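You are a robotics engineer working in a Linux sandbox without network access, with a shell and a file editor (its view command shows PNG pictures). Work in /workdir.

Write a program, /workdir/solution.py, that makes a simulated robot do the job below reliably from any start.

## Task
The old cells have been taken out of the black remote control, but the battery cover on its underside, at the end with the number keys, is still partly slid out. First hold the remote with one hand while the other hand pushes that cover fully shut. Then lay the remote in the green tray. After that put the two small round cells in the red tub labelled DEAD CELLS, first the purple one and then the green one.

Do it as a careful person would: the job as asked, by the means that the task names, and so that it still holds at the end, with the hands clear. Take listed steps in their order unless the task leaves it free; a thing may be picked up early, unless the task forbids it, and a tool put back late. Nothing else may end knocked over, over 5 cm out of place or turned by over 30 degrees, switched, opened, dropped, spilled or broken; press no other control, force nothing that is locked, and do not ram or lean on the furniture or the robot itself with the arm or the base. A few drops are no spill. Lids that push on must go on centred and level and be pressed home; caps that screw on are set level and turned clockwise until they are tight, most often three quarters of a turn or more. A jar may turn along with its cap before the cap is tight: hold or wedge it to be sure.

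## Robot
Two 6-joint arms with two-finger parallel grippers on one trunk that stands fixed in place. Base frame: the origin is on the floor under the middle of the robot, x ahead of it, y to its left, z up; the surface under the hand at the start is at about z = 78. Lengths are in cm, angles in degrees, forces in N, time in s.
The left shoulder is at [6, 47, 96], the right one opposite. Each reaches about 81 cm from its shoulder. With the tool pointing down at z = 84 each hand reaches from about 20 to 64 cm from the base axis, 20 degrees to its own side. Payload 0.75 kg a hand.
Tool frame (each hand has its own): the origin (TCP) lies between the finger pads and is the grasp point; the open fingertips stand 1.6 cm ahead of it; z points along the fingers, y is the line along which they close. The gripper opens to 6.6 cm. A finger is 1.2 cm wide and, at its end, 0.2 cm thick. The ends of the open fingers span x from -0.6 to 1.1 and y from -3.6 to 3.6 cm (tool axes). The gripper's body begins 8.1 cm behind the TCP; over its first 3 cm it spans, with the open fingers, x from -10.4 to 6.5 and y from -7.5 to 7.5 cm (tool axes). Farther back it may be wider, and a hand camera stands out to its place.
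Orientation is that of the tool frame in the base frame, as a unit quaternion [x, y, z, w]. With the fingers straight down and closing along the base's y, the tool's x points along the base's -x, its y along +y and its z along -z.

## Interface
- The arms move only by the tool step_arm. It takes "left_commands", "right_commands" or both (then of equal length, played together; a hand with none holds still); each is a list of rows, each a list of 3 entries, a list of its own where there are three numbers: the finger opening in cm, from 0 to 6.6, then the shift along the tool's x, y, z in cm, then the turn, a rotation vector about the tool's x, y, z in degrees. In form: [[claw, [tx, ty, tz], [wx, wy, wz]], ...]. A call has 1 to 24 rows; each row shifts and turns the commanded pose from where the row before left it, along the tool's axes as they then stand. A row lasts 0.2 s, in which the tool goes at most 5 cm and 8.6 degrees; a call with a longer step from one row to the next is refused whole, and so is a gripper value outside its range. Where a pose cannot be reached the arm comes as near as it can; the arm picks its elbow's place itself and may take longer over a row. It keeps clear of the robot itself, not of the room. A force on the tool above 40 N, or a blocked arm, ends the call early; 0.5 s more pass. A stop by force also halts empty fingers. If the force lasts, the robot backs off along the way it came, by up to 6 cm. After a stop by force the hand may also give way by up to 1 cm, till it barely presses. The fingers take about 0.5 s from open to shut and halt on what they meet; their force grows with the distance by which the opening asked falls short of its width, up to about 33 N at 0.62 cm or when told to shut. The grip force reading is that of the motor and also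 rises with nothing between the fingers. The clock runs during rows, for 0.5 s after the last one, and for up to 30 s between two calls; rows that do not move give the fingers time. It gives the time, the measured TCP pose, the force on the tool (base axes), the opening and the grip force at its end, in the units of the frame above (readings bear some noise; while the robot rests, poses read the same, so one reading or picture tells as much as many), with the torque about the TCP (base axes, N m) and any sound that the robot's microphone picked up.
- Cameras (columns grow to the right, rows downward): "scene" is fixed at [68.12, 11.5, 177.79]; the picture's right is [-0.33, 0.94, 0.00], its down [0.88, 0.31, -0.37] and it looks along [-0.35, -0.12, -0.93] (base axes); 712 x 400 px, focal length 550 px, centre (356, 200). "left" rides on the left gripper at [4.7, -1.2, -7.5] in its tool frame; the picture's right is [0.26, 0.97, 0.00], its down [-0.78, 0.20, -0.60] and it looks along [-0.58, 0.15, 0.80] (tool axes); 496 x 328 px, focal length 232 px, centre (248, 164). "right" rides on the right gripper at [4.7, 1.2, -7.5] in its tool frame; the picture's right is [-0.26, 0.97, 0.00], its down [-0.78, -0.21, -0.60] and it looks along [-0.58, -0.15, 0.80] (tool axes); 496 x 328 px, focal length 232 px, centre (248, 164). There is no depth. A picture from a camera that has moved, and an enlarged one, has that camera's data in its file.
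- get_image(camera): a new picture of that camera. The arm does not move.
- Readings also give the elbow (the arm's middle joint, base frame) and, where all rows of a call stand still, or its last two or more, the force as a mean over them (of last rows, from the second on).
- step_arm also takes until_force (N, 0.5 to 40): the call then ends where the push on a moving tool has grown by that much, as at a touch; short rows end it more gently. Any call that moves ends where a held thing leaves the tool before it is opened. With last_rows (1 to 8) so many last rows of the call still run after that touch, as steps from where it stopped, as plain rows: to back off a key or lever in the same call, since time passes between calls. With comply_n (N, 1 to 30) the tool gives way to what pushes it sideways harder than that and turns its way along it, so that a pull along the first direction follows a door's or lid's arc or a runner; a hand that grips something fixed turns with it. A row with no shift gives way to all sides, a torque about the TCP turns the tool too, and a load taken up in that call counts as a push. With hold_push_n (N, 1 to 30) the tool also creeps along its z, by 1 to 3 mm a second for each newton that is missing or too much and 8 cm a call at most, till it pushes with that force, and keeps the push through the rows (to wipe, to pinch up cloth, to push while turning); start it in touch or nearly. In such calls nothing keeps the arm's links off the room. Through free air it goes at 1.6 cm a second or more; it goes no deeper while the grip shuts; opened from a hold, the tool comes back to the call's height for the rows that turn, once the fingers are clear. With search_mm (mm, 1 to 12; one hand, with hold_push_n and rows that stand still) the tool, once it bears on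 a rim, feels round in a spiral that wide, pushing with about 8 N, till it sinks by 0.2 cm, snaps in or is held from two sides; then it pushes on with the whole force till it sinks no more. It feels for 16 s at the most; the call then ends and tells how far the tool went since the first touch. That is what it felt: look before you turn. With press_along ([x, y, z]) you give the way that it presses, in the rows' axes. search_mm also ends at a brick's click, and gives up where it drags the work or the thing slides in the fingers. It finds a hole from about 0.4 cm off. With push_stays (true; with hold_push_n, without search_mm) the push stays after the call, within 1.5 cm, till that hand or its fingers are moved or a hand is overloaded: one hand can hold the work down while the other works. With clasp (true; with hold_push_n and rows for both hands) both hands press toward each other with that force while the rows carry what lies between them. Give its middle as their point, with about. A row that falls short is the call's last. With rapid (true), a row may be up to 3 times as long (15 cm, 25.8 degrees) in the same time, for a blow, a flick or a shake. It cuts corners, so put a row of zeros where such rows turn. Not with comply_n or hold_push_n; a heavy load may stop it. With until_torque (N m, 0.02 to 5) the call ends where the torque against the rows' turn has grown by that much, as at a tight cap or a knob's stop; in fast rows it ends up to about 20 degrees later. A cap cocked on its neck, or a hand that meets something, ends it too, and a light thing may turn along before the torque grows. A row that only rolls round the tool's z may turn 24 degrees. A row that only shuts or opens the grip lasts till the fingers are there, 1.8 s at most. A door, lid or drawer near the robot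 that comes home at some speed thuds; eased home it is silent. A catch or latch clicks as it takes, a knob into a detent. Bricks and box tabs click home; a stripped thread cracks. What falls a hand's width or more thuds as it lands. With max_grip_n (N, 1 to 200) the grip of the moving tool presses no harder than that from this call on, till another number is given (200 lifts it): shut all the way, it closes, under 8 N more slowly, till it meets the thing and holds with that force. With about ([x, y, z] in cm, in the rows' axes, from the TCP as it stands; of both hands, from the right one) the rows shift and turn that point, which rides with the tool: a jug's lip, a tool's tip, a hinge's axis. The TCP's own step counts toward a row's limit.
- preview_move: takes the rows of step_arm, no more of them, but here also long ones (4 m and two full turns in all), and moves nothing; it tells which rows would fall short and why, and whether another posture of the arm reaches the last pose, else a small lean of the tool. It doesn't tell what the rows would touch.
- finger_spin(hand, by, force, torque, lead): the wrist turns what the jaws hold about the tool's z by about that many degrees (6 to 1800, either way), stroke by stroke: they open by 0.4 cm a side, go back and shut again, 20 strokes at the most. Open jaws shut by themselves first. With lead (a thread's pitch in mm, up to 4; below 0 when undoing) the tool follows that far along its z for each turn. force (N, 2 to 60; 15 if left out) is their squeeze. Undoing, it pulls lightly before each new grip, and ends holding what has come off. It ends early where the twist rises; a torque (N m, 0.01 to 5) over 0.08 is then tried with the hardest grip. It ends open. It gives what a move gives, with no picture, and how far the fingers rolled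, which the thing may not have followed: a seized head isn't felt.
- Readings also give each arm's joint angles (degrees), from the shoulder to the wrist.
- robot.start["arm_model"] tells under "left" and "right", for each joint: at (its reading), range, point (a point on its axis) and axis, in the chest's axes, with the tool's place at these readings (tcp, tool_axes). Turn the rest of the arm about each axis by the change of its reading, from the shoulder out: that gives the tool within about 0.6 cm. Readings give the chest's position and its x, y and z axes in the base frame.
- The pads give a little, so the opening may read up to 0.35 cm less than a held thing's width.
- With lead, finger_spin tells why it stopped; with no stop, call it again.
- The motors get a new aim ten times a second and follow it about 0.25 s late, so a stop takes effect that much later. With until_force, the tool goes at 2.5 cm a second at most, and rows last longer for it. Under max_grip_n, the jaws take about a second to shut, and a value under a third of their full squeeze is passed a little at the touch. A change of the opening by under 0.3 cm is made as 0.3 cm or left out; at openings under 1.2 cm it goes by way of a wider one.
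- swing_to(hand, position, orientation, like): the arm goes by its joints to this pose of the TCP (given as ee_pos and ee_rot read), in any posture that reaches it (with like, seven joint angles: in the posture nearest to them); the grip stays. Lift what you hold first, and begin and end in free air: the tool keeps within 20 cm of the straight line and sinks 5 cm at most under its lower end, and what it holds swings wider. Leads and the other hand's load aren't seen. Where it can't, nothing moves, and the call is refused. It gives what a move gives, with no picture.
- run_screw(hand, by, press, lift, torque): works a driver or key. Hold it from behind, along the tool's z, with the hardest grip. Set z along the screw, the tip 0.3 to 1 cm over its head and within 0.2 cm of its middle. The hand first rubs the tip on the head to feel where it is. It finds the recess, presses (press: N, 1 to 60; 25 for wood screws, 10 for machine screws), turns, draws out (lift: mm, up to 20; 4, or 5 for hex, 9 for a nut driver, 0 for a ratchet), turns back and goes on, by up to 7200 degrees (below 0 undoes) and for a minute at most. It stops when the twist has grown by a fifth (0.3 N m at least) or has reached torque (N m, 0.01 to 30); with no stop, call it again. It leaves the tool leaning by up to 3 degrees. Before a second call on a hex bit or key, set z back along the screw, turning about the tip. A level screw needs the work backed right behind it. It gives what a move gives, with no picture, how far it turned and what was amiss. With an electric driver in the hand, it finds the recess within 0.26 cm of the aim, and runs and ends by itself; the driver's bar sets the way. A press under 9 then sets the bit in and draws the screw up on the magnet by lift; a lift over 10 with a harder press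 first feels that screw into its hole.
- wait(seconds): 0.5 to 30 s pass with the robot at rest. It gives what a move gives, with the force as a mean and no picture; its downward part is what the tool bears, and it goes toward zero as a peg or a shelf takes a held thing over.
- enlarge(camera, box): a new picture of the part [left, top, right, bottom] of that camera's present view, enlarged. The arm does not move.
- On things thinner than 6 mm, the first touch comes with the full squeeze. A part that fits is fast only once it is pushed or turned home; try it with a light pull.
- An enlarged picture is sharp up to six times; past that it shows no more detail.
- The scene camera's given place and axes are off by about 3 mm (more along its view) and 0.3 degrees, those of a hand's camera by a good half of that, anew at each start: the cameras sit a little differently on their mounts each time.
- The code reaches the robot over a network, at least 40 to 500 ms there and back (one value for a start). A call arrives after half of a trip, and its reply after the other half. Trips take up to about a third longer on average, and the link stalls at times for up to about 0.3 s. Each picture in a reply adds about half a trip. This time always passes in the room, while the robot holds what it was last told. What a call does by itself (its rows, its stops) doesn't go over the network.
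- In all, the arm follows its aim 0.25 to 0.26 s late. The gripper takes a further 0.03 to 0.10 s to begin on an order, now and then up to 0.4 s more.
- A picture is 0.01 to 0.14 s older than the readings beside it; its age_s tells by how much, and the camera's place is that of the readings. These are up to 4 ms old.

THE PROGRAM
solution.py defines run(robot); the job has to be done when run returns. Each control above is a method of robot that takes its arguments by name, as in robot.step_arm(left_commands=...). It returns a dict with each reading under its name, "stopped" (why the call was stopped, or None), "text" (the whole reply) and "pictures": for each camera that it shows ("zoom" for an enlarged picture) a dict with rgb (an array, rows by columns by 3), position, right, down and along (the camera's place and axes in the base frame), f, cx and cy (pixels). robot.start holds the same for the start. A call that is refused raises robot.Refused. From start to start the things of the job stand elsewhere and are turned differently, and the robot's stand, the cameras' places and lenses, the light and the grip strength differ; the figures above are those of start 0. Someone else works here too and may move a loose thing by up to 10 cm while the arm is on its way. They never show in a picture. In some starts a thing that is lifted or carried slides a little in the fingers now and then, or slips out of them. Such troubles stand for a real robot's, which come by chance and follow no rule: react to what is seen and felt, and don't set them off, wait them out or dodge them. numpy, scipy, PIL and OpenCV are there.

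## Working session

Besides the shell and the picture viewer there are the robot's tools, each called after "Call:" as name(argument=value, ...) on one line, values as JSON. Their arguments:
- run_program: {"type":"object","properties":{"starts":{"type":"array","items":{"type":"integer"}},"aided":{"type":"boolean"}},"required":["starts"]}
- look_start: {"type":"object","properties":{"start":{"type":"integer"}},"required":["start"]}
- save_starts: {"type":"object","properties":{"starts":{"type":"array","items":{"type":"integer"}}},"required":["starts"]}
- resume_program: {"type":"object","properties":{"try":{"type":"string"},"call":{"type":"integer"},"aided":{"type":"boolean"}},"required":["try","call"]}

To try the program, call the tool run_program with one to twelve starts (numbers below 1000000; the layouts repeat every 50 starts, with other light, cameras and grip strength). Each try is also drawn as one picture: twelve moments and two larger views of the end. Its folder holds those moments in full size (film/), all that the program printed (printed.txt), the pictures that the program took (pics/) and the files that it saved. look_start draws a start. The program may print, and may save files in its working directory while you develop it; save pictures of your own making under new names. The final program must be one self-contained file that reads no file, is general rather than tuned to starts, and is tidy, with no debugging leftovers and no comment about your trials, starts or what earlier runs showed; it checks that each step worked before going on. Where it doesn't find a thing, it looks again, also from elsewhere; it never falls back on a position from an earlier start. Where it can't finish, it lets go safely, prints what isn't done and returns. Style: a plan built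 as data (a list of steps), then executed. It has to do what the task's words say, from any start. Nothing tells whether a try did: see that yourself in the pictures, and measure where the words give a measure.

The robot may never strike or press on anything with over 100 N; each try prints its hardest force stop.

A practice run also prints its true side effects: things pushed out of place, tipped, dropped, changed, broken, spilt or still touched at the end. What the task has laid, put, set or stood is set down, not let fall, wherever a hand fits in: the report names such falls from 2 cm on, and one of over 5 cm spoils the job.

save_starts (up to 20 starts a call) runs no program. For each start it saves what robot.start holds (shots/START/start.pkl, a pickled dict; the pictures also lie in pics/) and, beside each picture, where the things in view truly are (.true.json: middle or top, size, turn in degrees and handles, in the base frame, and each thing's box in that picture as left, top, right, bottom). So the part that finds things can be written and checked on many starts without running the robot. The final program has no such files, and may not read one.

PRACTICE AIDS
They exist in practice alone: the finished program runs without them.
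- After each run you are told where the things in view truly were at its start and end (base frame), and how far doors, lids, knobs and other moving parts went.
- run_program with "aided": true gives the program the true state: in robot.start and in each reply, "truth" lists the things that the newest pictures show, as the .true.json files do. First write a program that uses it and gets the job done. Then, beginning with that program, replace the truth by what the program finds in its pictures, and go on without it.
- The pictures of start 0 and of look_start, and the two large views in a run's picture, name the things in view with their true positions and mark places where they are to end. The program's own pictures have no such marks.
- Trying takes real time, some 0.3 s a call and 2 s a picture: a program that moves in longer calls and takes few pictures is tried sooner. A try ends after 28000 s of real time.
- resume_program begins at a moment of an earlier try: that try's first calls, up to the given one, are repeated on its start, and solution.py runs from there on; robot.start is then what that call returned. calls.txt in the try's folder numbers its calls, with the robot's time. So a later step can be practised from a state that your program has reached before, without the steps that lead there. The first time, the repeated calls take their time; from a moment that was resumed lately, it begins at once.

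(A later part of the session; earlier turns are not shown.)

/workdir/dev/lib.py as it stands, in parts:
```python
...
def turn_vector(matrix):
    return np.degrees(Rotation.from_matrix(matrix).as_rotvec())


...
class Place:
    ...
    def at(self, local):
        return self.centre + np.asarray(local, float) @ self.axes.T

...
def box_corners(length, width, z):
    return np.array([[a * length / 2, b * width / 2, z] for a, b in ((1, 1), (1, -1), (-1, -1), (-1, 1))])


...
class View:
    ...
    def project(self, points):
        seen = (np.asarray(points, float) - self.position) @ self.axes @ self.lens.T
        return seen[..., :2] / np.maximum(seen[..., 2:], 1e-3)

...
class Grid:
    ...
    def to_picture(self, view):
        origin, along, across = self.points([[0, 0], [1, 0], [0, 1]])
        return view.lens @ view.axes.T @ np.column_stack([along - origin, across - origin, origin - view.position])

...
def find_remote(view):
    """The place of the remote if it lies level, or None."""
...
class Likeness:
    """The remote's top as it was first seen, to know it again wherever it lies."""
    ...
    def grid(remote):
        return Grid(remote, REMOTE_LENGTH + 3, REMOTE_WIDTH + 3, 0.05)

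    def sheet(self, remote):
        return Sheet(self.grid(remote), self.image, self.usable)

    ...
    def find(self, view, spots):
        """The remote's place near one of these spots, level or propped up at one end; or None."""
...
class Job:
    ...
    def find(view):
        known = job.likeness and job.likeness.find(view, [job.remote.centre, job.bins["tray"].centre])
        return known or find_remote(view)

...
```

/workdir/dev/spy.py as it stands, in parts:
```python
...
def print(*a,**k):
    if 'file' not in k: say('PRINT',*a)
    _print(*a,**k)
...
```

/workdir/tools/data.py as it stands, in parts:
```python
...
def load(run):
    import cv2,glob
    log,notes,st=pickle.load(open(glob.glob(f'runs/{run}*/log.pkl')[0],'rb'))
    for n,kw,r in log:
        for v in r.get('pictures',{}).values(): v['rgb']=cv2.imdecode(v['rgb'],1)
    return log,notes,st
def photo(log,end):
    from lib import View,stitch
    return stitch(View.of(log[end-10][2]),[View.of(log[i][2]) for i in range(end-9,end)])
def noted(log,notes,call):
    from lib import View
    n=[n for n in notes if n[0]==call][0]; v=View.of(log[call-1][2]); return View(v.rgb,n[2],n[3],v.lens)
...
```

```bash
cd /workdir && cat src/60*.py
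```

```text
# ---------------------------------------------------------------- choosing a pose

FINGER_TIP = 1.6
CRUISE = TABLE + 16


def hand_points(claw):
    """Points on the outside of the fingers and of the gripper's body, in the tool's frame."""
    fingers = [[0.25 + x * (0.6 + 0.27 * back), y * (claw / 2 + out * (0.2 + 0.365 * back)), FINGER_TIP - back]
               for back in np.arange(0, 7.1, 0.7) for x in (-1, 1) for y in (-1, 1) for out in (0, 1)]
    rail = [[x, y, -7.5] for x in (-2.5, 2.5) for y in np.linspace(-7.5, 7.5, 9)]
    mounts = [[x, y, z] for x, z in ((6.5, -7), (6.5, -11), (-6, -8), (-10.4, -8)) for y in (-3.5, 0, 3.5)]
    return np.array(fingers + rail + mounts)


def overhead(arm, position, axes):
    """Joint angles from which the hand comes down to a pose, or None."""
    climb = max(0, CRUISE - position[2])
    angles = arm.solve(position + climb * UP, axes)
    return arm.solve(position + climb * axes[:, 2] / axes[2, 2], axes) if angles is None else angles


def easiest(arm, choices):
    """Of choices (cost, position, axes, ...) the one that costs least once the arm's effort is counted in."""
    def stretch(choice):
        return 0.25 * max(0, np.linalg.norm(choice[1] - 20 * choice[2][:, 2] - arm.chain.shoulder) - 56) ** 2

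    best, least = None, np.inf
    for choice in sorted(choices, key=lambda choice: choice[0] + stretch(choice)):
        cost, position, axes = choice[:3]
        if cost + stretch(choice) >= least:
            break
        angles, back = arm.solve(position, axes), position - 9 * axes[:, 2]
        if all(way is not None for way in (angles, arm.solve(back, axes), overhead(arm, back, axes))):
            cost += stretch(choice) + 0.002 * abs(angles[5] - arm.angles[5]) + 0.1 * max(0, 25 - abs(angles[4]))
            cost += max(0, 6 - arm.chain.spare(angles))
            best, least = (choice, cost) if cost < least else (best, least)
    if best is None:
        raise Trouble(f"it is out of the {arm.side} hand's reach")
    return best[1:]


class Relief:
    """The things round a cell that the hand has to keep clear of, by their outlines and heights."""

    def __init__(self, job, cell, colour):
        self.grid, scene = Grid(Place([52, 0, TABLE], 0), 76, 130, 0.1), job.scene
        image, seen = self.grid.take(scene)
        level = np.log(cv2.GaussianBlur(image.astype(np.float32), (0, 0), 3) + 20)
        blue, blueness = level[..., 2], level[..., 2] - level[..., 0]
        clutter = (blueness < np.percentile(blueness[seen], 85) - 0.45) | (blue < np.percentile(blue[seen], 85) - 1.2)
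        others = [find_cell(scene, name, *CELL_AREA) for name in CELLS - {colour}]
        known = [(place, *CELL_SIZE) for place in others if place]
        known += [(place, *BINS[name]) for name, place in job.bins.items()]
        for place, length, width, height in known + [(cell, *CELL_SIZE)]:
            foot = place.at(box_corners(length + 1.5, width + 1.5, TABLE - place.centre[2]))
            clutter &= ~self.area(scene.hit(scene.project(np.vstack([foot, foot + height * UP])), TABLE))
        clutter = cv2.morphologyEx(np.uint8(clutter & seen), cv2.MORPH_OPEN, np.ones((9, 9), np.uint8)) > 0
        stand = clutter & self.area(job.stand.at(box_corners(REMOTE_LENGTH + 6, 16, 0)))
        layers = [(self.area(place.at(box_corners(*size[:2], 0))), size[2]) for place, *size in known]
        self.layers = [(self.distance(mask) - self.distance(~mask), TABLE + height)
                       for mask, height in layers + [(clutter, 2.0), (stand, REMOTE_STAND)]]

    def area(self, points):
        mask = np.zeros(self.grid.size[::-1], np.uint8)
        self.grid.fill(mask, points, 255)
        return mask > 127

    def distance(self, mask):
        return cv2.distanceTransform(np.uint8(~mask), cv2.DIST_L2, 5).clip(0, 1000) * self.grid.step

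    def room(self, points):
        """How near the points come to a thing; below zero, how deep they are in it."""
        col, row = np.rint(self.grid.cells(points)).astype(int).clip(0, np.array(self.grid.size) - 1).T
        return min(np.maximum(distance[row, col], points[:, 2] - top).min() for distance, top in self.layers)


def cell_grasps(cell, relief, tried):
    """Ways to take a cell, by its sides or by its ends: (cost, position, axes, opening).
    Those with nearly the same axes as one that has been tried cost more."""
    ways = [(2.8 + abs(turned) / 16, 2 * CELL_RADIUS, turned, 0.0015 * turned ** 2) for turned in range(-30, 31, 5)]
    ways += [(6.0, CELL_LENGTH, 90 + turned, 1.8 + 0.02 * turned ** 2) for turned in range(-6, 7, 3)]
    for claw, width, turned, cost in ways:
        hand = hand_points(claw)
        for roll in range(-15, 16, 5):
            upper_tip = (claw + width) / 2 * abs(np.sin(np.radians(roll)))
            if upper_tip > CELL_RADIUS:
                continue
            for yaw, pitch in product(cell.yaw + turned + np.array([0, 180]), range(-30, 46, 5)):
                axes = tool_axes(yaw, pitch, roll)
                position = cell_pinch(cell, axes, claw)
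                tight = max(0, 0.7 - relief.room(position + hand @ axes.T))
                leaning = (0.0004 if pitch > 0 else 0.002) * pitch ** 2 + 6 * upper_tip ** 2
                repeats = sum(np.trace(other.T @ axes) > 1 + 2 * np.cos(np.radians(12)) for other in tried)
                yield cost + leaning + 5 * tight + 5 * tight ** 2 + repeats, position, axes, claw


def cell_pinch(cell, axes, claw):
    """Where the TCP is when the pads lie beside the cell and the lowest fingertip is on the table."""
    under_cell = [0.25 + np.clip(-1.25 * axes[2, 0] - 0.2, 0, 0.65), 0, FINGER_TIP]
    lowest = (hand_points(claw)[:8] @ axes.T)[:, 2].min()
    return np.r_[(cell.centre - axes @ under_cell)[:2], cell.centre[2] - CELL_RADIUS - lowest]


def remote_grasps(remote, ways):
    """Ways to take the remote by its sides, over its middle: (cost, position, axes)."""
    for yaw in ways:
        for pitch in range(0, 36, 5):
            for roll in (-4, 0, 4):
                axes = tool_axes(yaw, pitch, roll)
                lowest = (hand_points(REMOTE_WIDTH)[:8] @ axes.T)[:, 2].min()
                lean = np.degrees(np.arccos(np.clip(-remote.axes[2] @ axes[:, 2], -1, 1)))
                cost = 0.003 * (pitch - 25) ** 2 + 0.01 * roll ** 2 + 0.006 * max(0, lean - 30) ** 2
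                yield cost, remote.at([0, 0, -1.35 - lowest]), remote.axes @ axes


def tub_drops(tub, claw, held, avoid):
    """Ways to set a cell on the tub's floor, away from some points: (cost, position, axes).
    held: points along the cell, in the tool's frame."""
    hand, inside = hand_points(claw), np.array(BINS["tub"][:2]) / 2 - 0.4
    for yaw in tub.yaw + np.array([90, -90]):
        for pitch in range(0, 31, 5):
            for roll in range(-10, 11, 5):
                axes = tool_axes(yaw, pitch, roll)
                underside = held @ axes.T - CELL_RADIUS * UP
                points = np.vstack([hand @ axes.T, underside])
                height = BIN_FLOOR + (0.2 if claw < 3 else 0.6) - points[:, 2].min()
                fall = height + underside[:, 2].mean() - BIN_FLOOR
                in_tub, low = (points[points[:, 2] + height < z] for z in (tub.centre[2] + 0.6, BIN_FLOOR + 1.6))
                for along in np.arange(-2.5, 2.6, 0.5):
                    for across in np.arange(-2.5, 2.6, 0.5):
                        position = np.r_[tub.at([along, across, 0])[:2], height]
                        room = (inside - np.abs(tub.local(position + in_tub)[:, :2])).min()
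                        gap = np.linalg.norm((position + low)[:, None, :2] - avoid[:, :2], axis=2).min()
                        tight = 4 * max(0, 1.1 - room) ** 2 + max(0, 1.5 - gap) ** 2
                        yield fall + tight + 0.003 * roll ** 2, position, axes


# ---------------------------------------------------------------- the robot and what it knows

PARK = np.array([80, -15, 100, 0, 95, 0.0])
BIN_AREAS = {"tray": ((44, 28), 28), "tub": ((42, -30), 27)}
CELL_AREA = ((46, -24), 36)
LOOKOUTS = {"left": [(32, 8), (32, 32), (44, 20)], "right": [(32, -14), (30, -36), (44, -26)]}


class Job:
    """The two arms and what is known of the things."""

    def __init__(self, robot):
        self.robot = robot
        self.left, self.right = Arm(robot, "left"), Arm(robot, "right")
        self.scene = self.cloth = None                      # the last picture of the table, and the cloth in it
        self.remote = self.stand = self.likeness = None     # the remote's place, its first place and its looks
        self.clicked = self.cover_shut = False
        self.bins = {}                                      # the places of the tray and the tub
        self.taken_at = {}                                  # for a hand that holds something, the pose of its grasp
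        self.held_cell = None                               # points along the held cell, in the tool's frame
        self.tried = {colour: [] for colour in CELLS}       # the tool's axes in the grasps tried on each cell
        self.released = set()                               # what has been set down where it belongs
        self.in_tub = {}                                    # points along each cell in the tub, in the tub's frame

    def glance(self):
        return View.of(self.robot.get_image(camera="scene"))

    def survey(self):
        """Takes both hands out of the way and makes a sharp picture of the whole table."""
        for arm in (self.right, self.left):
            self.park(arm)
        whole = self.glance()
        high, wide = whole.rgb.shape[:2]
        boxes = [[int(left * wide), int(top * high), int((left + 0.36) * wide), int((top + 0.36) * high)]
                 for left in (0, 0.32, 0.64) for top in (0, 0.32, 0.64)]
        self.scene = stitch(whole, [View.of(self.robot.enlarge(camera="scene", box=box)) for box in boxes])
        self.cloth = cloth_sheet(self.scene)

    def views(self, arm, spots):
        """The last picture of the whole table, then the hand's pictures from above these spots."""
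        yield self.scene
        for spot in spots:
            position, axes = np.r_[spot[:2], CRUISE + 2], tool_axes(yaw_of(spot - arm.chain.shoulder[:2]) / 2, -10)
            if arm.solve(position, axes) is not None:
                self.approach(arm, position, axes)
                yield arm.look([self.cloth])[0]

    def seek(self, what, arm, find):
        """Looks for a thing, from elsewhere too if need be. Returns its place and the picture that shows it."""
        for view in self.views(arm, np.array(LOOKOUTS[arm.side])):
            place = find(view)
            if place is not None:
                return place, view
        raise Trouble(f"the {what} is not to be seen")

    def seek_bin(self, name, arm):
        self.bins[name] = self.seek(name, arm, lambda view: find_bin([view], name, *BIN_AREAS[name]))[0]
        return self.bins[name]

    def rise(self, arm):
        """Draws the hand back along its fingers and lifts it above everything."""
        if arm.position[2] < CRUISE - 2:
            arm.line(arm.position - min(8, CRUISE - arm.position[2]) * arm.axes[:, 2])
        if arm.position[2] < CRUISE - 2:
            arm.line(np.r_[arm.position[:2], CRUISE], pace=3)

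    def park(self, arm):
        if np.abs(arm.angles - PARK).max() > 5:
            self.rise(arm)
            arm.swing(PARK)

    def approach(self, arm, position, axes, claw=OPEN):
        """Brings a hand above a pose. If it is empty, it takes this opening on the way."""
        self.rise(arm)
        above = overhead(arm, position, axes)
        if above is None:
            raise Trouble(f"the {arm.side} hand cannot get above it")
        arm.swing(above, claw=None if arm.side in self.taken_at else claw)

    def let_go(self, arm):
        """Sets what a hand still holds back where it was taken, and opens it."""
        if arm.side in self.taken_at and arm.width > 0.4:
            position, axes = self.taken_at[arm.side]
            if np.linalg.norm(arm.position - position) > 2.5:
                self.approach(arm, position - 4 * axes[:, 2], axes)
                arm.line(position - 4 * axes[:, 2], axes)
            arm.line(position, axes, pace=1, touch=True)
            arm.grip(min(OPEN, arm.width + 1.8))
        self.taken_at.pop(arm.side, None)

    def withdraw(self):
        """Lets go of everything and takes both hands out of the way."""
        for arm in (self.right, self.left):
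            self.let_go(arm)
            self.park(arm)


def carry(arm, what, position, axes, swing=False, **options):
    """Moves a hand that holds something, and makes sure that it still does."""
    width = arm.width
    if swing:
        arm.swing(arm.reach(position, axes), pace=3)
    else:
        arm.line(position, axes, **options)
    if arm.width < max(0.4, width - 0.5):
        raise Trouble(f"the {what} slipped out of the {arm.side} hand")


# ---------------------------------------------------------------- the remote

def locate_remote(job):
    def find(view):
        known = job.likeness and job.likeness.find(view, [job.remote.centre, job.bins["tray"].centre])
        return known or find_remote(view)

    job.remote, view = job.seek("remote", job.left, find)
    if job.likeness is None:
        job.likeness, job.stand = Likeness(view, job.remote), job.remote
    return job.remote


def hold_remote(job):
    """Takes the remote by its sides with the left hand, unless that holds it already."""
    left = job.left
    if "left" in job.taken_at:
        return
    job.seek_bin("tray", left)
    remote = locate_remote(job)
    position, axes = easiest(left, remote_grasps(remote, (0, 180) if job.cover_shut else (0,)))
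    sheets = [job.likeness.sheet(remote)] + ([job.cloth] if on_stand(remote) else [])
    job.released.discard("remote")
    job.approach(left, position - 10 * axes[:, 2], axes)
    left.look([job.cloth])
    for back in (6, 3, 0):
        left.line(position - back * axes[:, 2], axes)
        if left.look(sheets)[1][0] < 12:
            raise Trouble("the remote is not where it was seen")
    left.grip(0, rest=6)
    job.taken_at["left"] = left.position, left.axes
    if abs(left.width - REMOTE_WIDTH) > 0.5:
        raise Trouble("the left hand did not get the remote")


def bare_cover(job):
    """Lifts the remote unless its cover stands out over its support. Returns where the remote then is."""
    remote, left = job.remote, job.left
    beyond = Grid(Place(remote.at([REMOTE_LENGTH / 2 + 1.5, 0, -REMOTE_HEIGHT]), remote.yaw), 3, 9, 0.2)
    cloth = beyond.take(job.scene, np.float32(colour_mask(job.scene.rgb, "cloth")))[0].mean()
    if on_stand(remote) and cloth > 0.15:
        return remote
    raised = Place(np.r_[remote.centre[:2], REMOTE_RESTS[0] + 2.5], remote.yaw)
    carry(left, "remote", raised.at(remote.local(left.position)), raised.axes @ remote.axes.T @ left.axes, pace=1)
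    return raised


def push_cover(job):
    """Pushes the cover's edge with the right hand's shut fingertips until it clicks."""
    left, right, remote = job.left, job.right, bare_cover(job)
    axes, inward = tool_axes(remote.yaw, -28), -heading(remote.yaw)
    tip = axes @ [1.0, 0, 0.9]
    out, edge = 2.0, remote.at([REMOTE_LENGTH / 2 + 2, 0, 0.05 - REMOTE_HEIGHT])
    job.approach(right, edge - tip - 4 * inward + 9 * UP, axes, 0)
    right.look([job.cloth])
    for gap, above in ((1.2, 3), (1.3, 0)):
        right.line(edge - tip - gap * inward + above * UP, axes)
        seen = cover_out(right.look([job.cloth])[0], remote)
        out, edge = seen if seen and seen[0] > COVER_FLUSH else (out, edge)
    for extra in (3, 4, 5):
        for depth in np.arange(0, out + extra, 0.5):
            home = right.heard_click
            if right.press(edge - tip + depth * inward, axes) or home:
                break
        job.clicked = job.clicked or home or right.heard_click
        right.line(right.position - 2 * inward + 0.3 * UP, axes)
        left.follow(right.reply)
        if abs(left.width - REMOTE_WIDTH) > 0.5:
            raise Trouble("the remote slipped out of the left hand")
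        seen = cover_out(right.look([job.cloth])[0], remote)
        if seen and seen[0] > COVER_FLUSH:
            out, edge = seen
        elif job.clicked or (seen and seen[0] < COVER_FLUSH / 2 and extra == 5):
            job.cover_shut = True
            return
        right.line(edge - tip - inward, axes)
    raise Trouble("the cover did not shut")


def clear_right_hand(job):
    job.park(job.right)


def cover_is_shut(job):
    return job.cover_shut


def hand_on_remote(job, pose):
    """The left hand's pose as if the remote still lay where it was seen, from the hand's picture."""
    left, (position, axes) = job.left, pose
    view, back = View.of(job.robot.get_image(camera="left")), axes @ left.read_axes.T
    view = View(view.rgb, position + back @ (view.position - left.read_position), back @ view.axes, view.lens)
    fix, agreed = register(view, position, [job.likeness.sheet(job.remote)], np.zeros(6))
    return (position + fix[:3], turn(fix[3:]) @ axes) if agreed[0] >= 12 else pose


def lay_remote(job):
    """Carries the remote over the tray, following the tray if it has been moved, and sets it on its floor."""
    left, remote = job.left, job.remote
    move = partial(carry, left, "remote")

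    def in_tray(pose):
        tray = job.bins["tray"]
        goal = Place(np.r_[tray.centre[:2], BIN_FLOOR + REMOTE_HEIGHT], remote.yaw + wrap(tray.yaw - remote.yaw, 180))
        return goal.at(remote.local(pose[0])), goal.axes @ remote.axes.T @ pose[1]

    grasp = hand_on_remote(job, job.taken_at["left"])
    height = max(left.position[2], TABLE + BINS["tray"][2] + REMOTE_HEIGHT) + 2
    move(np.r_[left.position[:2], height], grasp[1], pace=1)
    for _ in range(4):
        position, axes = in_tray(grasp)
        move(np.r_[position[:2], height], axes, pace=1.5)
        grasp, before = hand_on_remote(job, grasp), job.bins["tray"]
        job.bins["tray"] = find_bin([job.glance()], "tray", before.centre, 14) or before
        if job.bins["tray"].near(before, 1, 8):
            break
    position, axes = in_tray(grasp)
    move(position + 4.5 * UP, axes, pace=1.5)
    left.look([job.cloth])
    position, axes = in_tray(hand_on_remote(job, grasp))
    move(position + 1.2 * UP, axes, pace=1)
    move(position - 0.1 * UP, axes, pace=0.5, touch=True)
    left.grip(OPEN)
    del job.taken_at["left"]
    job.released.add("remote")


def remote_is_in_tray(job):
    if "remote" not in job.released:
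        return False
    tray = job.seek_bin("tray", job.left)
    corners = tray.local(locate_remote(job).at(box_corners(REMOTE_LENGTH, REMOTE_WIDTH, 0)))
    return (np.abs(corners[:, :2]) < np.array(BINS["tray"][:2]) / 2).all() and (corners[:, 2] < 0).all()


# ---------------------------------------------------------------- the cells

def pick_cell(job, colour):
    """Takes a cell with the right hand, looking at it again on the way down."""
    right = job.right
    if "right" in job.taken_at:
        return
    job.seek_bin("tub", right)
    cell = job.seek(colour + " cell", right, lambda view: find_cell(view, colour, *CELL_AREA))[0]
    _, axes, claw = easiest(right, cell_grasps(cell, Relief(job, cell, colour), job.tried[colour]))
    job.tried[colour].append(axes)
    job.released.discard(colour)
    job.approach(right, cell_pinch(cell, axes, claw) - 8 * axes[:, 2], axes, claw)
    right.look([job.cloth])
    misses = 0
    for back in (8, 4.5, 2):
        right.line(cell_pinch(cell, axes, claw) - back * axes[:, 2], axes)
        seen = find_cell(right.look([job.cloth])[0], colour, cell.centre, 5, close_up=True)
        misses += seen is None
        if misses > 1 or (seen and not seen.near(cell, 1.5, 12)):
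            raise Trouble(f"the {colour} cell is not where it was seen")
        cell = Place((seen or cell).centre, cell.yaw)
    position = cell_pinch(cell, axes, claw)
    right.line(position - 0.2 * UP, axes, pace=0.7, touch=True)
    if right.position[2] > position[2] + 0.55:
        raise Trouble(f"the fingers do not get down beside the {colour} cell")
    right.grip(0, rest=5)
    job.taken_at["right"] = right.position, right.axes
    job.held_cell = (along_cell(cell) - right.position) @ right.axes
    if not (0.6 < right.width < 1.3 or abs(right.width - CELL_LENGTH) < 0.5):
        raise Trouble(f"the right hand did not get the {colour} cell")


def put_cell(job, colour):
    """Carries the cell over the tub, following the tub if it has been moved, and sets it on its floor."""
    right, width = job.right, job.right.width
    move = partial(carry, right, colour + " cell")
    move(right.position - 8 * right.axes[:, 2], None, pace=1.5)
    height = TABLE + BINS["tub"][2] + 5.5
    move(np.r_[right.position[:2], height], None)
    for _ in range(4):
        before = job.bins["tub"]
        avoid = before.at(np.vstack(list(job.in_tub.values()) or [[0, 0, 0]]))
        position, axes = easiest(right, tub_drops(before, width + 0.8, job.held_cell, avoid))
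        move(np.r_[position[:2], height], axes, swing=True)
        right.look([job.cloth])
        move(np.r_[position[:2], height], axes)
        tub = find_bin([right.look([job.cloth])[0], job.glance()], "tub", before.centre, 14)
        if tub is None:
            raise Trouble("the tub is not where it was seen")
        job.bins["tub"] = tub = Place(tub.centre, before.yaw + wrap(tub.yaw - before.yaw, 180))
        if tub.near(before, 1, 8):
            break
    position, axes = tub.at(before.local(position)), turn([0, 0, tub.yaw - before.yaw]) @ axes
    move(np.r_[position[:2], height - 2], axes)
    move(position + 1.5 * UP, axes, pace=1.5)
    move(position, axes, pace=0.7, touch=True)
    right.grip(right.width + 0.9)
    del job.taken_at["right"]
    job.released.add(colour)
    job.in_tub[colour] = tub.local(right.position + job.held_cell @ right.axes.T)
    right.line(right.position + 9 * UP, pace=1.5)


def cell_is_in_tub(job, colour):
    """Whether the cell shows in the tub; failing that, whether it was set down there and shows nowhere else."""
    tub, elsewhere = job.seek_bin("tub", job.right), False
    for view in job.views(job.right, tub.centre[:2] + np.array([[-2, 0], [2, 4], [2, -4]])):
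        points = cell_in_tub(view, colour, tub)
        if points is not None:
            job.in_tub[colour] = points
            return True
        elsewhere = elsewhere or find_cell(view, colour, *CELL_AREA) is not None
        if elsewhere and colour not in job.released:
            break
    return colour in job.released and not elsewhere
```

```bash
cd /workdir && ls runs/019_start208 && cat runs/019_start208/printed.txt | head -60 && cat runs/019_start208/log.txt | cut -c1-220 | tail -90; cat tools/data.py; cat dev/faults3.py; cat dev/spy.py
```

```text
calls.txt
film
film.png
log.pkl
log.txt
pics
printed.txt
solution.py
While trying to lay the remote in the green tray: injected drop
While trying to lay the remote in the green tray: the remote is not where it was seen
While trying to lay the remote in the green tray: the remote is not where it was seen
While trying to lay the remote in the green tray: the remote is not where it was seen
While trying to lay the remote in the green tray: the remote is not where it was seen
Not done: lay the remote in the green tray
[29] step r 2 t 52.5 [49.91, -13.66, 87.08] w 0.0 F [-17.8, -9.6, 0.2]   
[30] step r 2 t 53.7 [49.9, -13.22, 86.99] w 0.0 F [-18.1, -11.4, 0.3]   
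[31] step r 2 t 54.9 [49.94, -12.82, 86.98] w 0.0 F [-18.0, -11.6, 0.7]   
[32] step r 2 t 56.1 [49.98, -12.4, 86.99] w 0.0 F [-18.1, -12.2, 0.7]   
[33] step r 2 t 57.3 [50.17, -12.16, 86.98] w 0.0 F [-18.9, -14.7, 0.0]   
[34] step r 2 t 58.5 [50.37, -11.97, 87.0] w 0.0 F [-19.0, -17.1, -0.1]   
[35] step r 2 t 59.6 [50.56, -11.74, 86.97] w 0.0 F [-18.1, -17.2, 1.1]   
[36] step r 2 t 60.8 [50.73, -11.36, 86.98] w 0.0 F [-19.2, -19.3, 1.7]  click 
[37] step r 2 t 62.0 [50.86, -11.22, 86.98] w 0.0 F [-18.8, -20.1, 1.6]   
[38] step r 3 t 63.4 [50.67, -13.22, 87.12] w 0.0 F [20.4, 12.6, -3.8]   
[38]    missF 0.19 [-0.13  0.01 -0.14]
[39] look r [87] pos [ 50.2  -12.19  87.  ] fix [-0.47  1.03 -0.12] off [ 0.91  0.59 -0.72  0.58  0.74 -0.59]
[39] cover_out -> (0.06, [50.75 -9.31 86.75]) (0.0s)
[40] step r 6 t 67.4 [50.62, -16.58, 93.78] w 0.0 F [6.9, 4.0, -5.9]   
[40]    missF 0.52 [ 0.03 -0.07  0.51]
[41] step r 24 t 73.1 [15.0, -16.04, 107.52] w 0.0 F [5.1, 14.4, 6.6]   
[42] step r 7 t 75.2 [10.91, -19.8, 109.25] w 0.0 F [3.8, 12.6, 6.4]   
[42]    missF 0.28 [ 0.07 -0.25  0.1 ]
[43] hand_on_remote -> ([49.36  0.46 88.8 ], ax(z=[ 0.07 -0.49 -0.87] yaw -90)) (0.5s)
[44] step l 4 t 77.8 [49.41, -0.5, 89.48] w 4.98 F [-1.0, 0.3, -8.0]   
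[44]    missF 0.55 [-0.28  0.15 -0.45]
[45] step l 18 t 82.2 [48.63, 20.0, 89.85] w 4.95 F [14.9, -8.0, -5.7]   
[45] FAULT at [48.49 20.84 90.71] 0.6601647556593216
[46] step l 3 t 83.6 [48.61, 21.51, 90.03] w 5.97 F [14.8, -7.1, -4.4]   
[47] step l 3 t 85.2 [48.58, 21.53, 90.06] w 0.0 F [15.9, -7.1, -3.5]   
[47]    missF 7.98 [ 0.43 -7.97  0.14]
[47] PRINT While trying to lay the remote in the green tray: injected drop
[48] step l 4 t 86.8 [48.39, 23.25, 93.64] w 0.0 F [0.6, -0.7, -8.4]   
[48]    missF 0.96 [-0.06  0.1   0.95]
[49] step l 17 t 91.0 [10.38, 19.59, 109.1] w 0.0 F [2.7, -11.0, 4.1]   
[49]    missF 0.46 [-0.45  0.05 -0.05]
[59] find_bin tray -> P([47.9 30.1 82. ] 90.0) (0.2s)
[59] likeness -> P([49.39 24.51 82.  ] -84.0) (4.8s)
[59] easiest -> ([49.38 24.6  82.45], ax(z=[-0.02  0.23 -0.97] yaw -264)) (0.0s)
[60] step l 24 t 106.5 [39.63, 15.25, 99.47] w 6.57 F [-11.6, 13.5, -4.2]   
[61] step l 11 t 109.5 [50.71, 21.12, 92.84] w 6.57 F [-20.2, 14.7, -4.5]   
[61]    missF 1.17 [ 0.29 -0.29 -1.1 ]
[62] look l [17] pos [48.73 22.88 93.75] fix [-1.98  1.76  0.91] off [-2.09 -3.92  4.11  5.07 -0.51 -3.15]
[63] step l 5 t 112.0 [51.24, 21.52, 87.31] w 6.57 F [-13.1, 9.2, 0.9]   
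[63]    missF 0.18 [-0.18  0.04  0.02]
[64] look l [0] pos [49.33 23.24 88.31] fix [-1.91  1.72  1.  ] off [-2.09 -3.92  4.11  5.07 -0.51 -3.15]
[64] PRINT While trying to lay the remote in the green tray: the remote is not where it was seen
[65] step l 6 t 114.5 [51.14, 20.26, 92.78] w 6.57 F [-22.4, 17.3, -3.8]   
[65]    missF 0.12 [-0.1   0.04 -0.06]
[66] step l 24 t 120.1 [22.02, 13.72, 107.58] w 6.57 F [7.2, -15.5, 6.1]   
[67] step l 13 t 123.5 [10.52, 19.73, 109.29] w 6.57 F [2.6, -11.0, 6.5]   
[67]    missF 0.39 [-0.31  0.19  0.14]
[77] find_bin tray -> P([47.9 30.1 82. ] 90.0) (0.2s)
[77] likeness -> P([49.43 24.53 81.71] -83.6) (4.7s)
[77] easiest -> ([49.42 24.6  82.15], ax(z=[ 0.06 -0.49 -0.87] yaw -84)) (0.0s)
[78] step l 19 t 137.8 [50.8, 27.86, 91.54] w 6.57 F [-5.7, 1.3, 2.8]   
[78]    missF 0.96 [ 0.08 -0.15 -0.94]
[79] look l [0] pos [48.99 29.39 93.1 ] fix [-1.81  1.53  1.56] off [-2.09 -3.92  4.11  5.07 -0.51 -3.15]
[80] step l 6 t 140.4 [50.37, 25.79, 85.45] w 6.57 F [2.9, 0.0, 4.5]   
[80]    missF 0.35 [-0.24 -0.03 -0.25]
[81] look l [0] pos [48.85 27.53 87.1 ] fix [-1.52  1.74  1.65] off [-2.09 -3.92  4.11  5.07 -0.51 -3.15]
[81] PRINT While trying to lay the remote in the green tray: the remote is not where it was seen
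[82] step l 6 t 143.0 [50.33, 29.34, 91.94] w 6.57 F [1.5, -1.1, -6.7]   
[82]    missF 0.38 [-0.05 -0.12  0.36]
[83] step l 18 t 147.4 [10.63, 19.74, 109.05] w 6.57 F [2.4, -6.8, 0.9]   
[83]    missF 0.30 [-0.2  0.2 -0.1]
[93] find_bin tray -> P([47.9 30.1 82. ] 90.0) (0.2s)
[93] likeness -> P([49.42 24.53 81.71] -83.6) (4.8s)
[93] easiest -> ([49.42 24.6  82.15], ax(z=[ 0.06 -0.49 -0.87] yaw -84)) (0.0s)
[94] step l 19 t 161.8 [50.48, 27.76, 91.18] w 6.57 F [-13.9, 3.9, 1.2]   
[94]    missF 1.35 [-0.23 -0.25 -1.3 ]
[95] look l [0] pos [48.69 29.28 92.75] fix [-1.79  1.52  1.57] off [-2.09 -3.92  4.11  5.07 -0.51 -3.15]
[96] step l 6 t 164.4 [50.53, 25.69, 85.65] w 6.57 F [1.8, -0.5, 5.7]   
[96]    missF 0.16 [-0.08 -0.13 -0.05]
[97] look l [0] pos [49.01 27.44 87.31] fix [-1.52  1.75  1.66] off [-2.09 -3.92  4.11  5.07 -0.51 -3.15]
[97] PRINT While trying to lay the remote in the green tray: the remote is not where it was seen
[98] step l 6 t 167.0 [50.45, 29.37, 91.85] w 6.57 F [0.4, -1.1, -8.1]   
[98]    missF 0.29 [-0.06  0.1   0.26]
[99] step l 18 t 171.4 [10.88, 19.61, 109.27] w 6.57 F [1.8, -8.7, 1.4]   
[99]    missF 0.14 [0.05 0.07 0.12]
[109] find_bin tray -> P([47.9 30.1 82. ] 90.0) (0.2s)
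[109] likeness -> P([49.42 24.53 81.71] -83.6) (4.6s)
[109] easiest -> ([49.42 24.6  82.15], ax(z=[ 0.06 -0.49 -0.87] yaw -84)) (0.0s)
[110] step l 19 t 185.5 [50.49, 27.56, 91.59] w 6.57 F [-7.6, 1.0, 2.4]   
[110]    missF 1.03 [-0.22 -0.45 -0.89]
[111] look l [0] pos [48.69 29.11 93.14] fix [-1.8   1.55  1.55] off [-2.09 -3.92  4.11  5.07 -0.51 -3.15]
[112] step l 6 t 188.2 [50.38, 25.97, 85.37] w 6.57 F [2.8, 0.5, 4.1]   
[112]    missF 0.43 [-0.23  0.15 -0.33]
[113] look l [0] pos [48.87 27.7  87.03] fix [-1.51  1.73  1.66] off [-2.09 -3.92  4.11  5.07 -0.51 -3.15]
[113] PRINT While trying to lay the remote in the green tray: the remote is not where it was seen
[114] step l 7 t 190.9 [50.42, 29.63, 91.91] w 6.57 F [0.0, -0.4, -8.4]   
[114]    missF 0.36 [ 0.04 -0.07  0.36]
[115] step l 18 t 195.3 [10.65, 19.67, 109.05] w 6.57 F [3.4, -10.4, 2.8]   
[115]    missF 0.24 [-0.18  0.13 -0.1 ]
[125] PRINT Not done: lay the remote in the green tray
import sys,pickle,json,numpy as np
sys.path.insert(0,'dev'); sys.path.insert(0,'tools')
np.set_printoptions(precision=2, suppress=True, linewidth=200)
def start(s):
    d=pickle.load(open(f'shots/{s}/start.pkl','rb')); T={}; cells={}
    for c in ['scene','left','right']:
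        for t in json.load(open(f'shots/{s}/pics/000_{c}.true.json'))['things']:
            if 'triple' in t['name']: cells[tuple(t['centre'])]=t
            else: T[t['name']]=t
    cs=sorted(cells.values(),key=lambda t:t['centre'][0]); T['green'],T['purple']=cs[0],cs[-1]
    return d,T
def load(run):
    import cv2,glob
    log,notes,st=pickle.load(open(glob.glob(f'runs/{run}*/log.pkl')[0],'rb'))
    for n,kw,r in log:
        for v in r.get('pictures',{}).values(): v['rgb']=cv2.imdecode(v['rgb'],1)
    return log,notes,st
def photo(log,end):
    from lib import View,stitch
    return stitch(View.of(log[end-10][2]),[View.of(log[i][2]) for i in range(end-9,end)])
def noted(log,notes,call):
    from lib import View
    n=[n for n in notes if n[0]==call][0]; v=View.of(log[call-1][2]); return View(v.rgb,n[2],n[3],v.lens)
def pic(path):
    import cv2
    from lib import View
    d=json.load(open(path[:-4]+'.json')); d['rgb']=cv2.imread(path)[...,::-1]; return View.of({'pictures':{'x':d}})
def files(run):
    import glob
    return sorted(p for p in glob.glob(f'runs/{run}/pics/*.png') if '000_' not in p)
def replay(run):
    """yields (name, scene, registered view, agreed) for right-hand pictures"""
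    from lib import stitch,cloth_sheet,register
    fs=files(run); scene=None; fix=np.zeros(6)
    for i,p in enumerate(fs):
        if 'scene' in p and i+9<len(fs) and all('zoom' in q for q in fs[i+1:i+10]):
            scene=stitch(pic(p),[pic(q) for q in fs[i+1:i+10]]); cloth=cloth_sheet(scene)
        if 'right' in p:
            v=pic(p); cam=np.array([[-0.26,0.97,0],[-0.78,-0.21,-0.6],[-0.58,-0.15,0.8]]).T; tool=v.axes@np.linalg.inv(cam); pivot=v.position-tool@[4.7,1.2,-7.5]
            f,ag=register(v,pivot,[cloth],fix)
            if ag.sum()>=10: fix=f
            yield p.split('/')[-1][:3],scene,v.moved(pivot,fix),ag,fix,pivot

# development only: opens the grip for a moment during a carry
_carry=carry; FAULT={}
def carry(arm,what,*a,**k):
    FAULT['n',what]=FAULT.get(('n',what),0)+1
    if (what,FAULT['n',what]) in FAULT['plan']: FAULT['now']=FAULT['plan'][what,FAULT['n',what]]
    return _carry(arm,what,*a,**k)
_send=Arm.send
def send(self,commands,rest,**o):
    if 'now' in FAULT:
        f=FAULT.pop('now'); n=max(2,int(len(commands)*f)); _send(self,commands[:n],0,**o)
        say('FAULT at',self.position,f); claw=self.claw; self.claw=min(6.6,self.width+1.0); _send(self,commands[n-1:n+1],2); self.claw=claw; _send(self,commands[:1],3)
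        return 'injected drop'
    return _send(self,commands,rest,**o)
Arm.send=send
_run2=run
def run(robot):
    rng=np.random.default_rng(int(abs(robot.start['left_ee_pos'][0]*100+robot.start['right_ee_pos'][1]*10000)))
    FAULT['plan']={('remote',2):rng.uniform(0.45,0.8)}
    _run2(robot)
del PLAN[3:]


import pickle, traceback, time, sys
np.set_printoptions(precision=2, suppress=True, linewidth=220)
class Spy:
    def __init__(s,robot): s.r=robot; s.start=robot.start; s.log=[]; s.Refused=robot.Refused; s.notes=[]
    def __getattr__(s,n):
        def f(**kw):
            r=getattr(s.r,n)(**kw)
            rr=dict(r); 
            if 'pictures' in rr: rr['pictures']={k:{**v,'rgb':cv2.imencode('.png',np.ascontiguousarray(v['rgb']))[1]} for k,v in r['pictures'].items()}
            s.log.append((n,kw,rr))
            if n=='step_arm':
                side='left' if 'left_commands' in kw else 'right'
                say('step',side[0],len(kw[side+'_commands']),'t',r['t'],r[side+'_ee_pos'],'w',r[side+'_width'],'F',r[side+'_contact_force'],r['stopped'] or '',r.get('heard',''),'REACH' if 'out of reach' in r['text'] else '')
            tr=r.get('truth')
            if tr:
                for t in tr:
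                    if t['name'] in ('remote control','ready tray','dead cell tub','triple-a cell','remote battery cover'):
                        v=(t['name'],str(t.get('now')) if 'cover' in t['name'] else str((t.get('centre',t.get('top')),t.get('yaw'),t.get('tilt'))))
                        if v not in SEEN: SEEN.add(v); say('   TRUTH',*v)
            return r
        return f
SEEN=set(); LOG=open('log.txt','w'); SPY=[None]
def say(*a): print('[%d]'%len(SPY[0].log),*a,file=LOG,flush=True)
def fmt(x):
    if isinstance(x,Place): return 'P(%s %.1f)'%(x.centre,x.yaw)
    if isinstance(x,View): return 'view'
    if isinstance(x,np.ndarray) and x.shape==(3,3): return 'ax(z=%s yaw %.0f)'%(x[:,2],yaw_of(x[:,1])-90)
    if isinstance(x,(list,tuple)): return '('+', '.join(fmt(y) for y in x)+')'
    if isinstance(x,(float,np.floating)): return '%.2f'%x
    return str(x)
def traced(f,name):
    def g(*a,**k):
        t=time.process_time(); r=f(*a,**k); say(name,*[x for x in a if isinstance(x,str)],'->',fmt(r),'(%.1fs)'%(time.process_time()-t)); return r
    return g
for _n in ('find_remote','cover_out','find_bin','find_cell','easiest','hand_on_remote'):
    if _n in globals(): globals()[_n]=traced(globals()[_n],_n)
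Likeness.find=traced(Likeness.find,'likeness')
_look=Arm.look
def look(self,*a,**k):
    r=_look(self,*a,**k); say('look',self.side[0],r[1],'pos',self.position,'fix',self.position-self.read_position,'off',self.offset); SPY[0].notes.append((len(SPY[0].log),self.side,r[0].position,r[0].axes,self.position,self.axes)); return r
Arm.look=look
_print=print
def print(*a,**k):
    if 'file' not in k: say('PRINT',*a)
    _print(*a,**k)
_run=run
def run(robot):
    SPY[0]=robot=Spy(robot)
    try: _run(robot)
    except Exception: _print(traceback.format_exc()[-900:]); say(traceback.format_exc())
    pickle.dump((robot.log,robot.notes,{k:v for k,v in robot.start.items() if k!='pictures'}),open('log.pkl','wb'))
_play=Arm.play
def play(self,path,*a,**k):
    try: return _play(self,path,*a,**k)
    finally:
        d=self.read_position-self.chain.forward(path[-1])[0]; say('   miss%s %.2f'%('T' if k.get('touch') else 'F',np.linalg.norm(d)),d)
Arm.play=play
```

View /workdir/runs/019_start208/film.png

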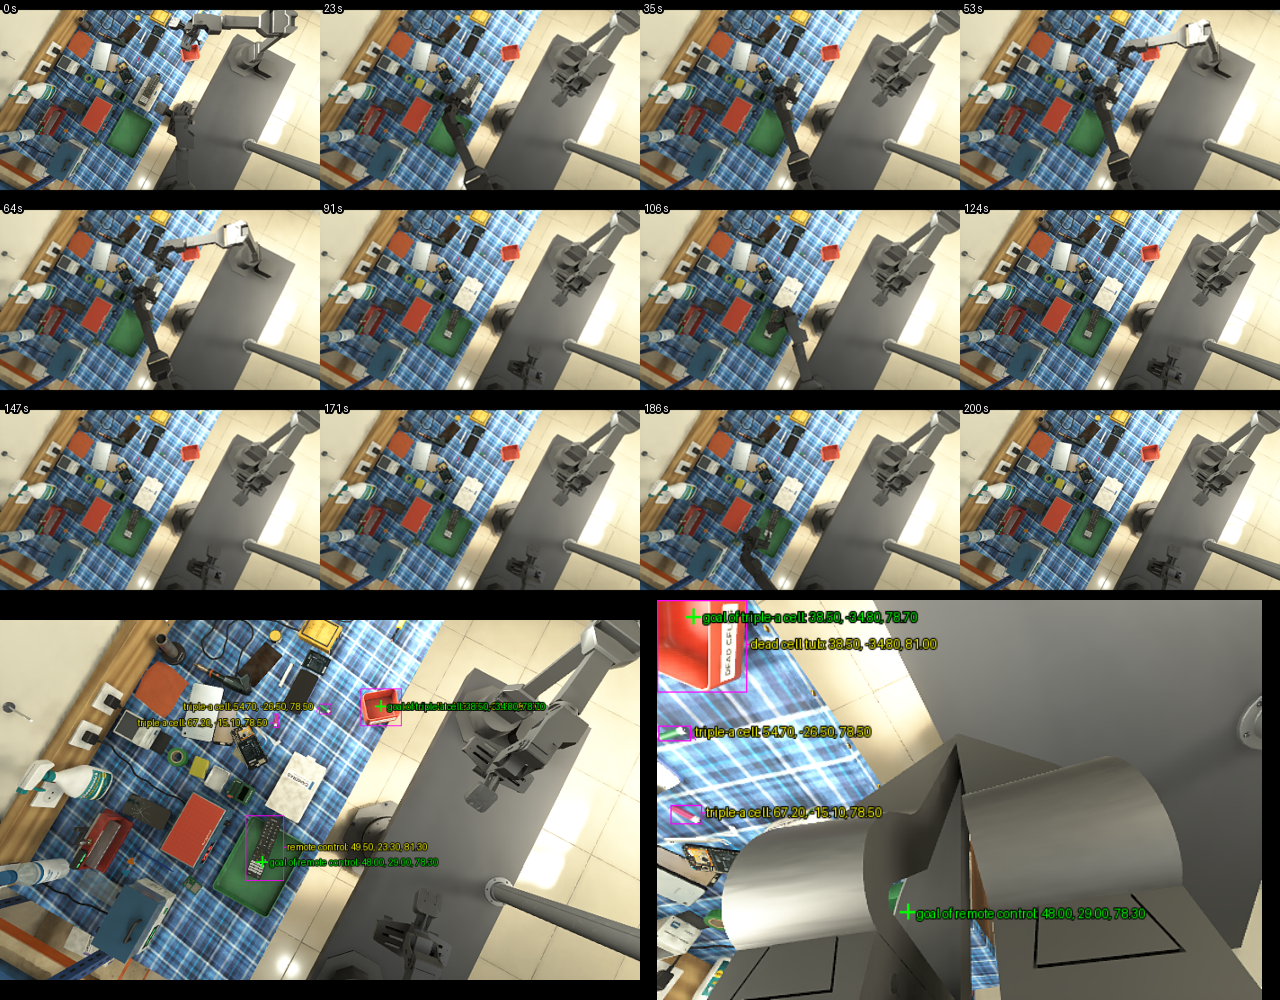

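```bash
cd /workdir && head -30 runs/019_start208/log.txt | cut -c1-200; ls runs/019_start208/pics
```

```text
[1] step r 17 t 4.1 [10.69, -19.75, 109.28] w 6.6 F [2.8, 12.1, 6.7]   
[1]    missF 0.28 [-0.15 -0.2   0.13]
[2] step l 17 t 8.3 [10.68, 19.71, 109.42] w 6.6 F [2.6, -11.4, 7.6]   
[2]    missF 0.35 [-0.15  0.17  0.27]
[12] find_bin tray -> P([47.9 30.1 82. ] 90.0) (0.3s)
[12] find_remote -> P([49.33  0.43 88.3 ] -90.2) (4.8s)
[12] easiest -> ([49.33  0.43 88.94], ax(z=[ 0.06 -0.5  -0.86] yaw -90)) (0.0s)
[13] step l 17 t 22.8 [48.84, 5.29, 96.22] w 6.6 F [-18.1, 13.1, -2.2]   
[13]    missF 1.37 [ 0.1  -0.14 -1.36]
[14] look l [32] pos [48.96  6.39 97.33] fix [0.12 1.1  1.11] off [-2.24 -1.2   1.    5.01  0.69 -1.82]
[15] step l 5 t 25.5 [48.72, 2.29, 93.06] w 6.6 F [-16.1, 14.9, -1.6]   
[15]    missF 0.13 [-0.07  0.01 -0.11]
[16] look l [25 32] pos [48.81  3.38 94.01] fix [0.09 1.09 0.95] off [-2.09 -1.21  1.05  4.96  0.65 -1.71]
[17] step l 4 t 28.2 [48.97, 0.81, 90.74] w 6.6 F [-14.5, 13.8, -0.9]   
[17]    missF 0.17 [-0.01 -0.02  0.17]
[18] look l [36 28] pos [49.07  1.89 91.68] fix [0.1  1.08 0.94] off [-2.01 -1.2   1.07  4.86  0.63 -1.51]
[19] step l 4 t 31.1 [49.2, -0.73, 87.9] w 6.6 F [-17.8, 18.0, 0.7]   
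[19]    missF 0.13 [ 0.07 -0.07 -0.08]
[20] look l [37  8] pos [49.34  0.34 88.78] fix [0.14 1.07 0.88] off [-1.99 -1.09  1.01  4.94  0.7  -1.55]
[21] step l 6 t 34.8 [49.3, -0.88, 87.92] w 4.98 F [-10.8, 10.0, 0.5]   
[22] step r 24 t 40.5 [42.03, -13.63, 97.86] w 0.0 F [-14.7, -10.3, -2.9]   
[23] step r 7 t 42.6 [49.39, -17.16, 94.99] w 0.0 F [-16.8, -7.1, -1.3]   
[23]    missF 1.09 [ 0.12  0.02 -1.09]
[24] look r [69] pos [ 48.95 -16.15  94.88] fix [-0.44  1.01 -0.11] off [ 0.94  0.59 -0.58  0.64  0.65 -0.64]
[25] step r 5 t 45.9 [49.69, -15.23, 90.12] w 0.0 F [3.3, 1.4, 5.4]   
[25]    missF 0.21 [-0.07  0.17 -0.1 ]
[26] look r [78] pos [ 49.24 -14.19  90.01] fix [-0.45  1.04 -0.11] off [ 0.95  0.62 -0.75  0.53  0.8  -0.52]
[26] cover_out -> None (0.0s)
[27] step r 4 t 49.3 [49.64, -15.54, 87.29] w 0.0 F [4.3, 2.1, 5.9]   
[27]    missF 0.13 [-0.08 -0.01  0.1 ]
000_left.json
000_left.png
000_right.json
000_right.png
000_scene.json
000_scene.png
004_scene.json
004_scene.png
005_zoom.json
005_zoom.png
006_zoom.json
006_zoom.png
007_zoom.json
007_zoom.png
008_zoom.json
008_zoom.png
009_zoom.json
009_zoom.png
010_zoom.json
010_zoom.png
011_zoom.json
011_zoom.png
012_zoom.json
012_zoom.png
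013_zoom.json
013_zoom.png
016_left.json
016_left.png
018_left.json
018_left.png
021_left.json
021_left.png
023_left.json
023_left.png
029_right.json
029_right.png
032_right.json
032_right.png
034_right.json
034_right.png
047_right.json
047_right.png
053_left.json
053_left.png
062_scene.json
062_scene.png
063_zoom.json
063_zoom.png
064_zoom.json
064_zoom.png
065_zoom.json
065_zoom.png
066_zoom.json
066_zoom.png
067_zoom.json
067_zoom.png
068_zoom.json
068_zoom.png
069_zoom.json
069_zoom.png
070_zoom.json
070_zoom.png
071_zoom.json
071_zoom.png
075_left.json
075_left.png
077_left.json
077_left.png
083_scene.json
083_scene.png
084_zoom.json
084_zoom.png
085_zoom.json
085_zoom.png
086_zoom.json
086_zoom.png
087_zoom.json
087_zoom.png
088_zoom.json
088_zoom.png
089_zoom.json
089_zoom.png
090_zoom.json
090_zoom.png
091_zoom.json
091_zoom.png
092_zoom.json
092_zoom.png
095_left.json
095_left.png
097_left.json
097_left.png
101_scene.json
101_scene.png
102_zoom.json
102_zoom.png
103_zoom.json
103_zoom.png
104_zoom.json
104_zoom.png
105_zoom.json
105_zoom.png
106_zoom.json
106_zoom.png
107_zoom.json
107_zoom.png
108_zoom.json
108_zoom.png
109_zoom.json
109_zoom.png
110_zoom.json
110_zoom.png
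113_left.json
113_left.png
115_left.json
115_left.png
119_scene.json
119_scene.png
120_zoom.json
120_zoom.png
121_zoom.json
121_zoom.png
122_zoom.json
122_zoom.png
123_zoom.json
123_zoom.png
124_zoom.json
124_zoom.png
125_zoom.json
125_zoom.png
126_zoom.json
126_zoom.png
127_zoom.json
127_zoom.png
128_zoom.json
128_zoom.png
131_left.json
131_left.png
133_left.json
133_left.png
137_scene.json
137_scene.png
138_zoom.json
138_zoom.png
139_zoom.json
139_zoom.png
140_zoom.json
140_zoom.png
141_zoom.json
141_zoom.png
142_zoom.json
142_zoom.png
143_zoom.json
143_zoom.png
144_zoom.json
144_zoom.png
145_zoom.json
145_zoom.png
146_zoom.json
146_zoom.png
```

```bash
cd /workdir && cat > /tmp/m208.py <<'E'
import sys; sys.path.insert(0,'tools')
from data import *
from lib import *
import cv2
log,notes,st=load('019_start208')
s0=photo(log,12); r0=find_remote(s0); lk=Likeness(s0,r0)
rows=[]
for end,calls in ((59,(62,64)),(77,(79,81))):
    sc=photo(log,end); rm=lk.find(sc,[r0.centre,np.array([47.9,30.1,82.])]); print(rm.centre,rm.yaw,turn_vector(rm.lean))
    row=[]
    for c in calls:
        v=noted(log,notes,c); im=v.rgb.copy()
        sh=lk.sheet(rm); pred=cv2.warpPerspective(sh.image,sh.grid.to_picture(v),im.shape[1::-1])
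        cv2.polylines(im,[np.int32(v.project(rm.at(box_corners(20.6,5,0))))],True,(255,0,0),1)
        row+=[im,pred]
    rows.append(np.hstack(row))
cv2.imwrite('view/m208.png',np.vstack(rows)[...,::-1])
E
python3 /tmp/m208.py
```

```text
[49.39 24.51 82.  ] -84.00000000000003 [  0.  -11.5  -0. ]
[49.43 24.53 81.71] -83.60000000000002 [-0.   -9.83 -0.  ]
```

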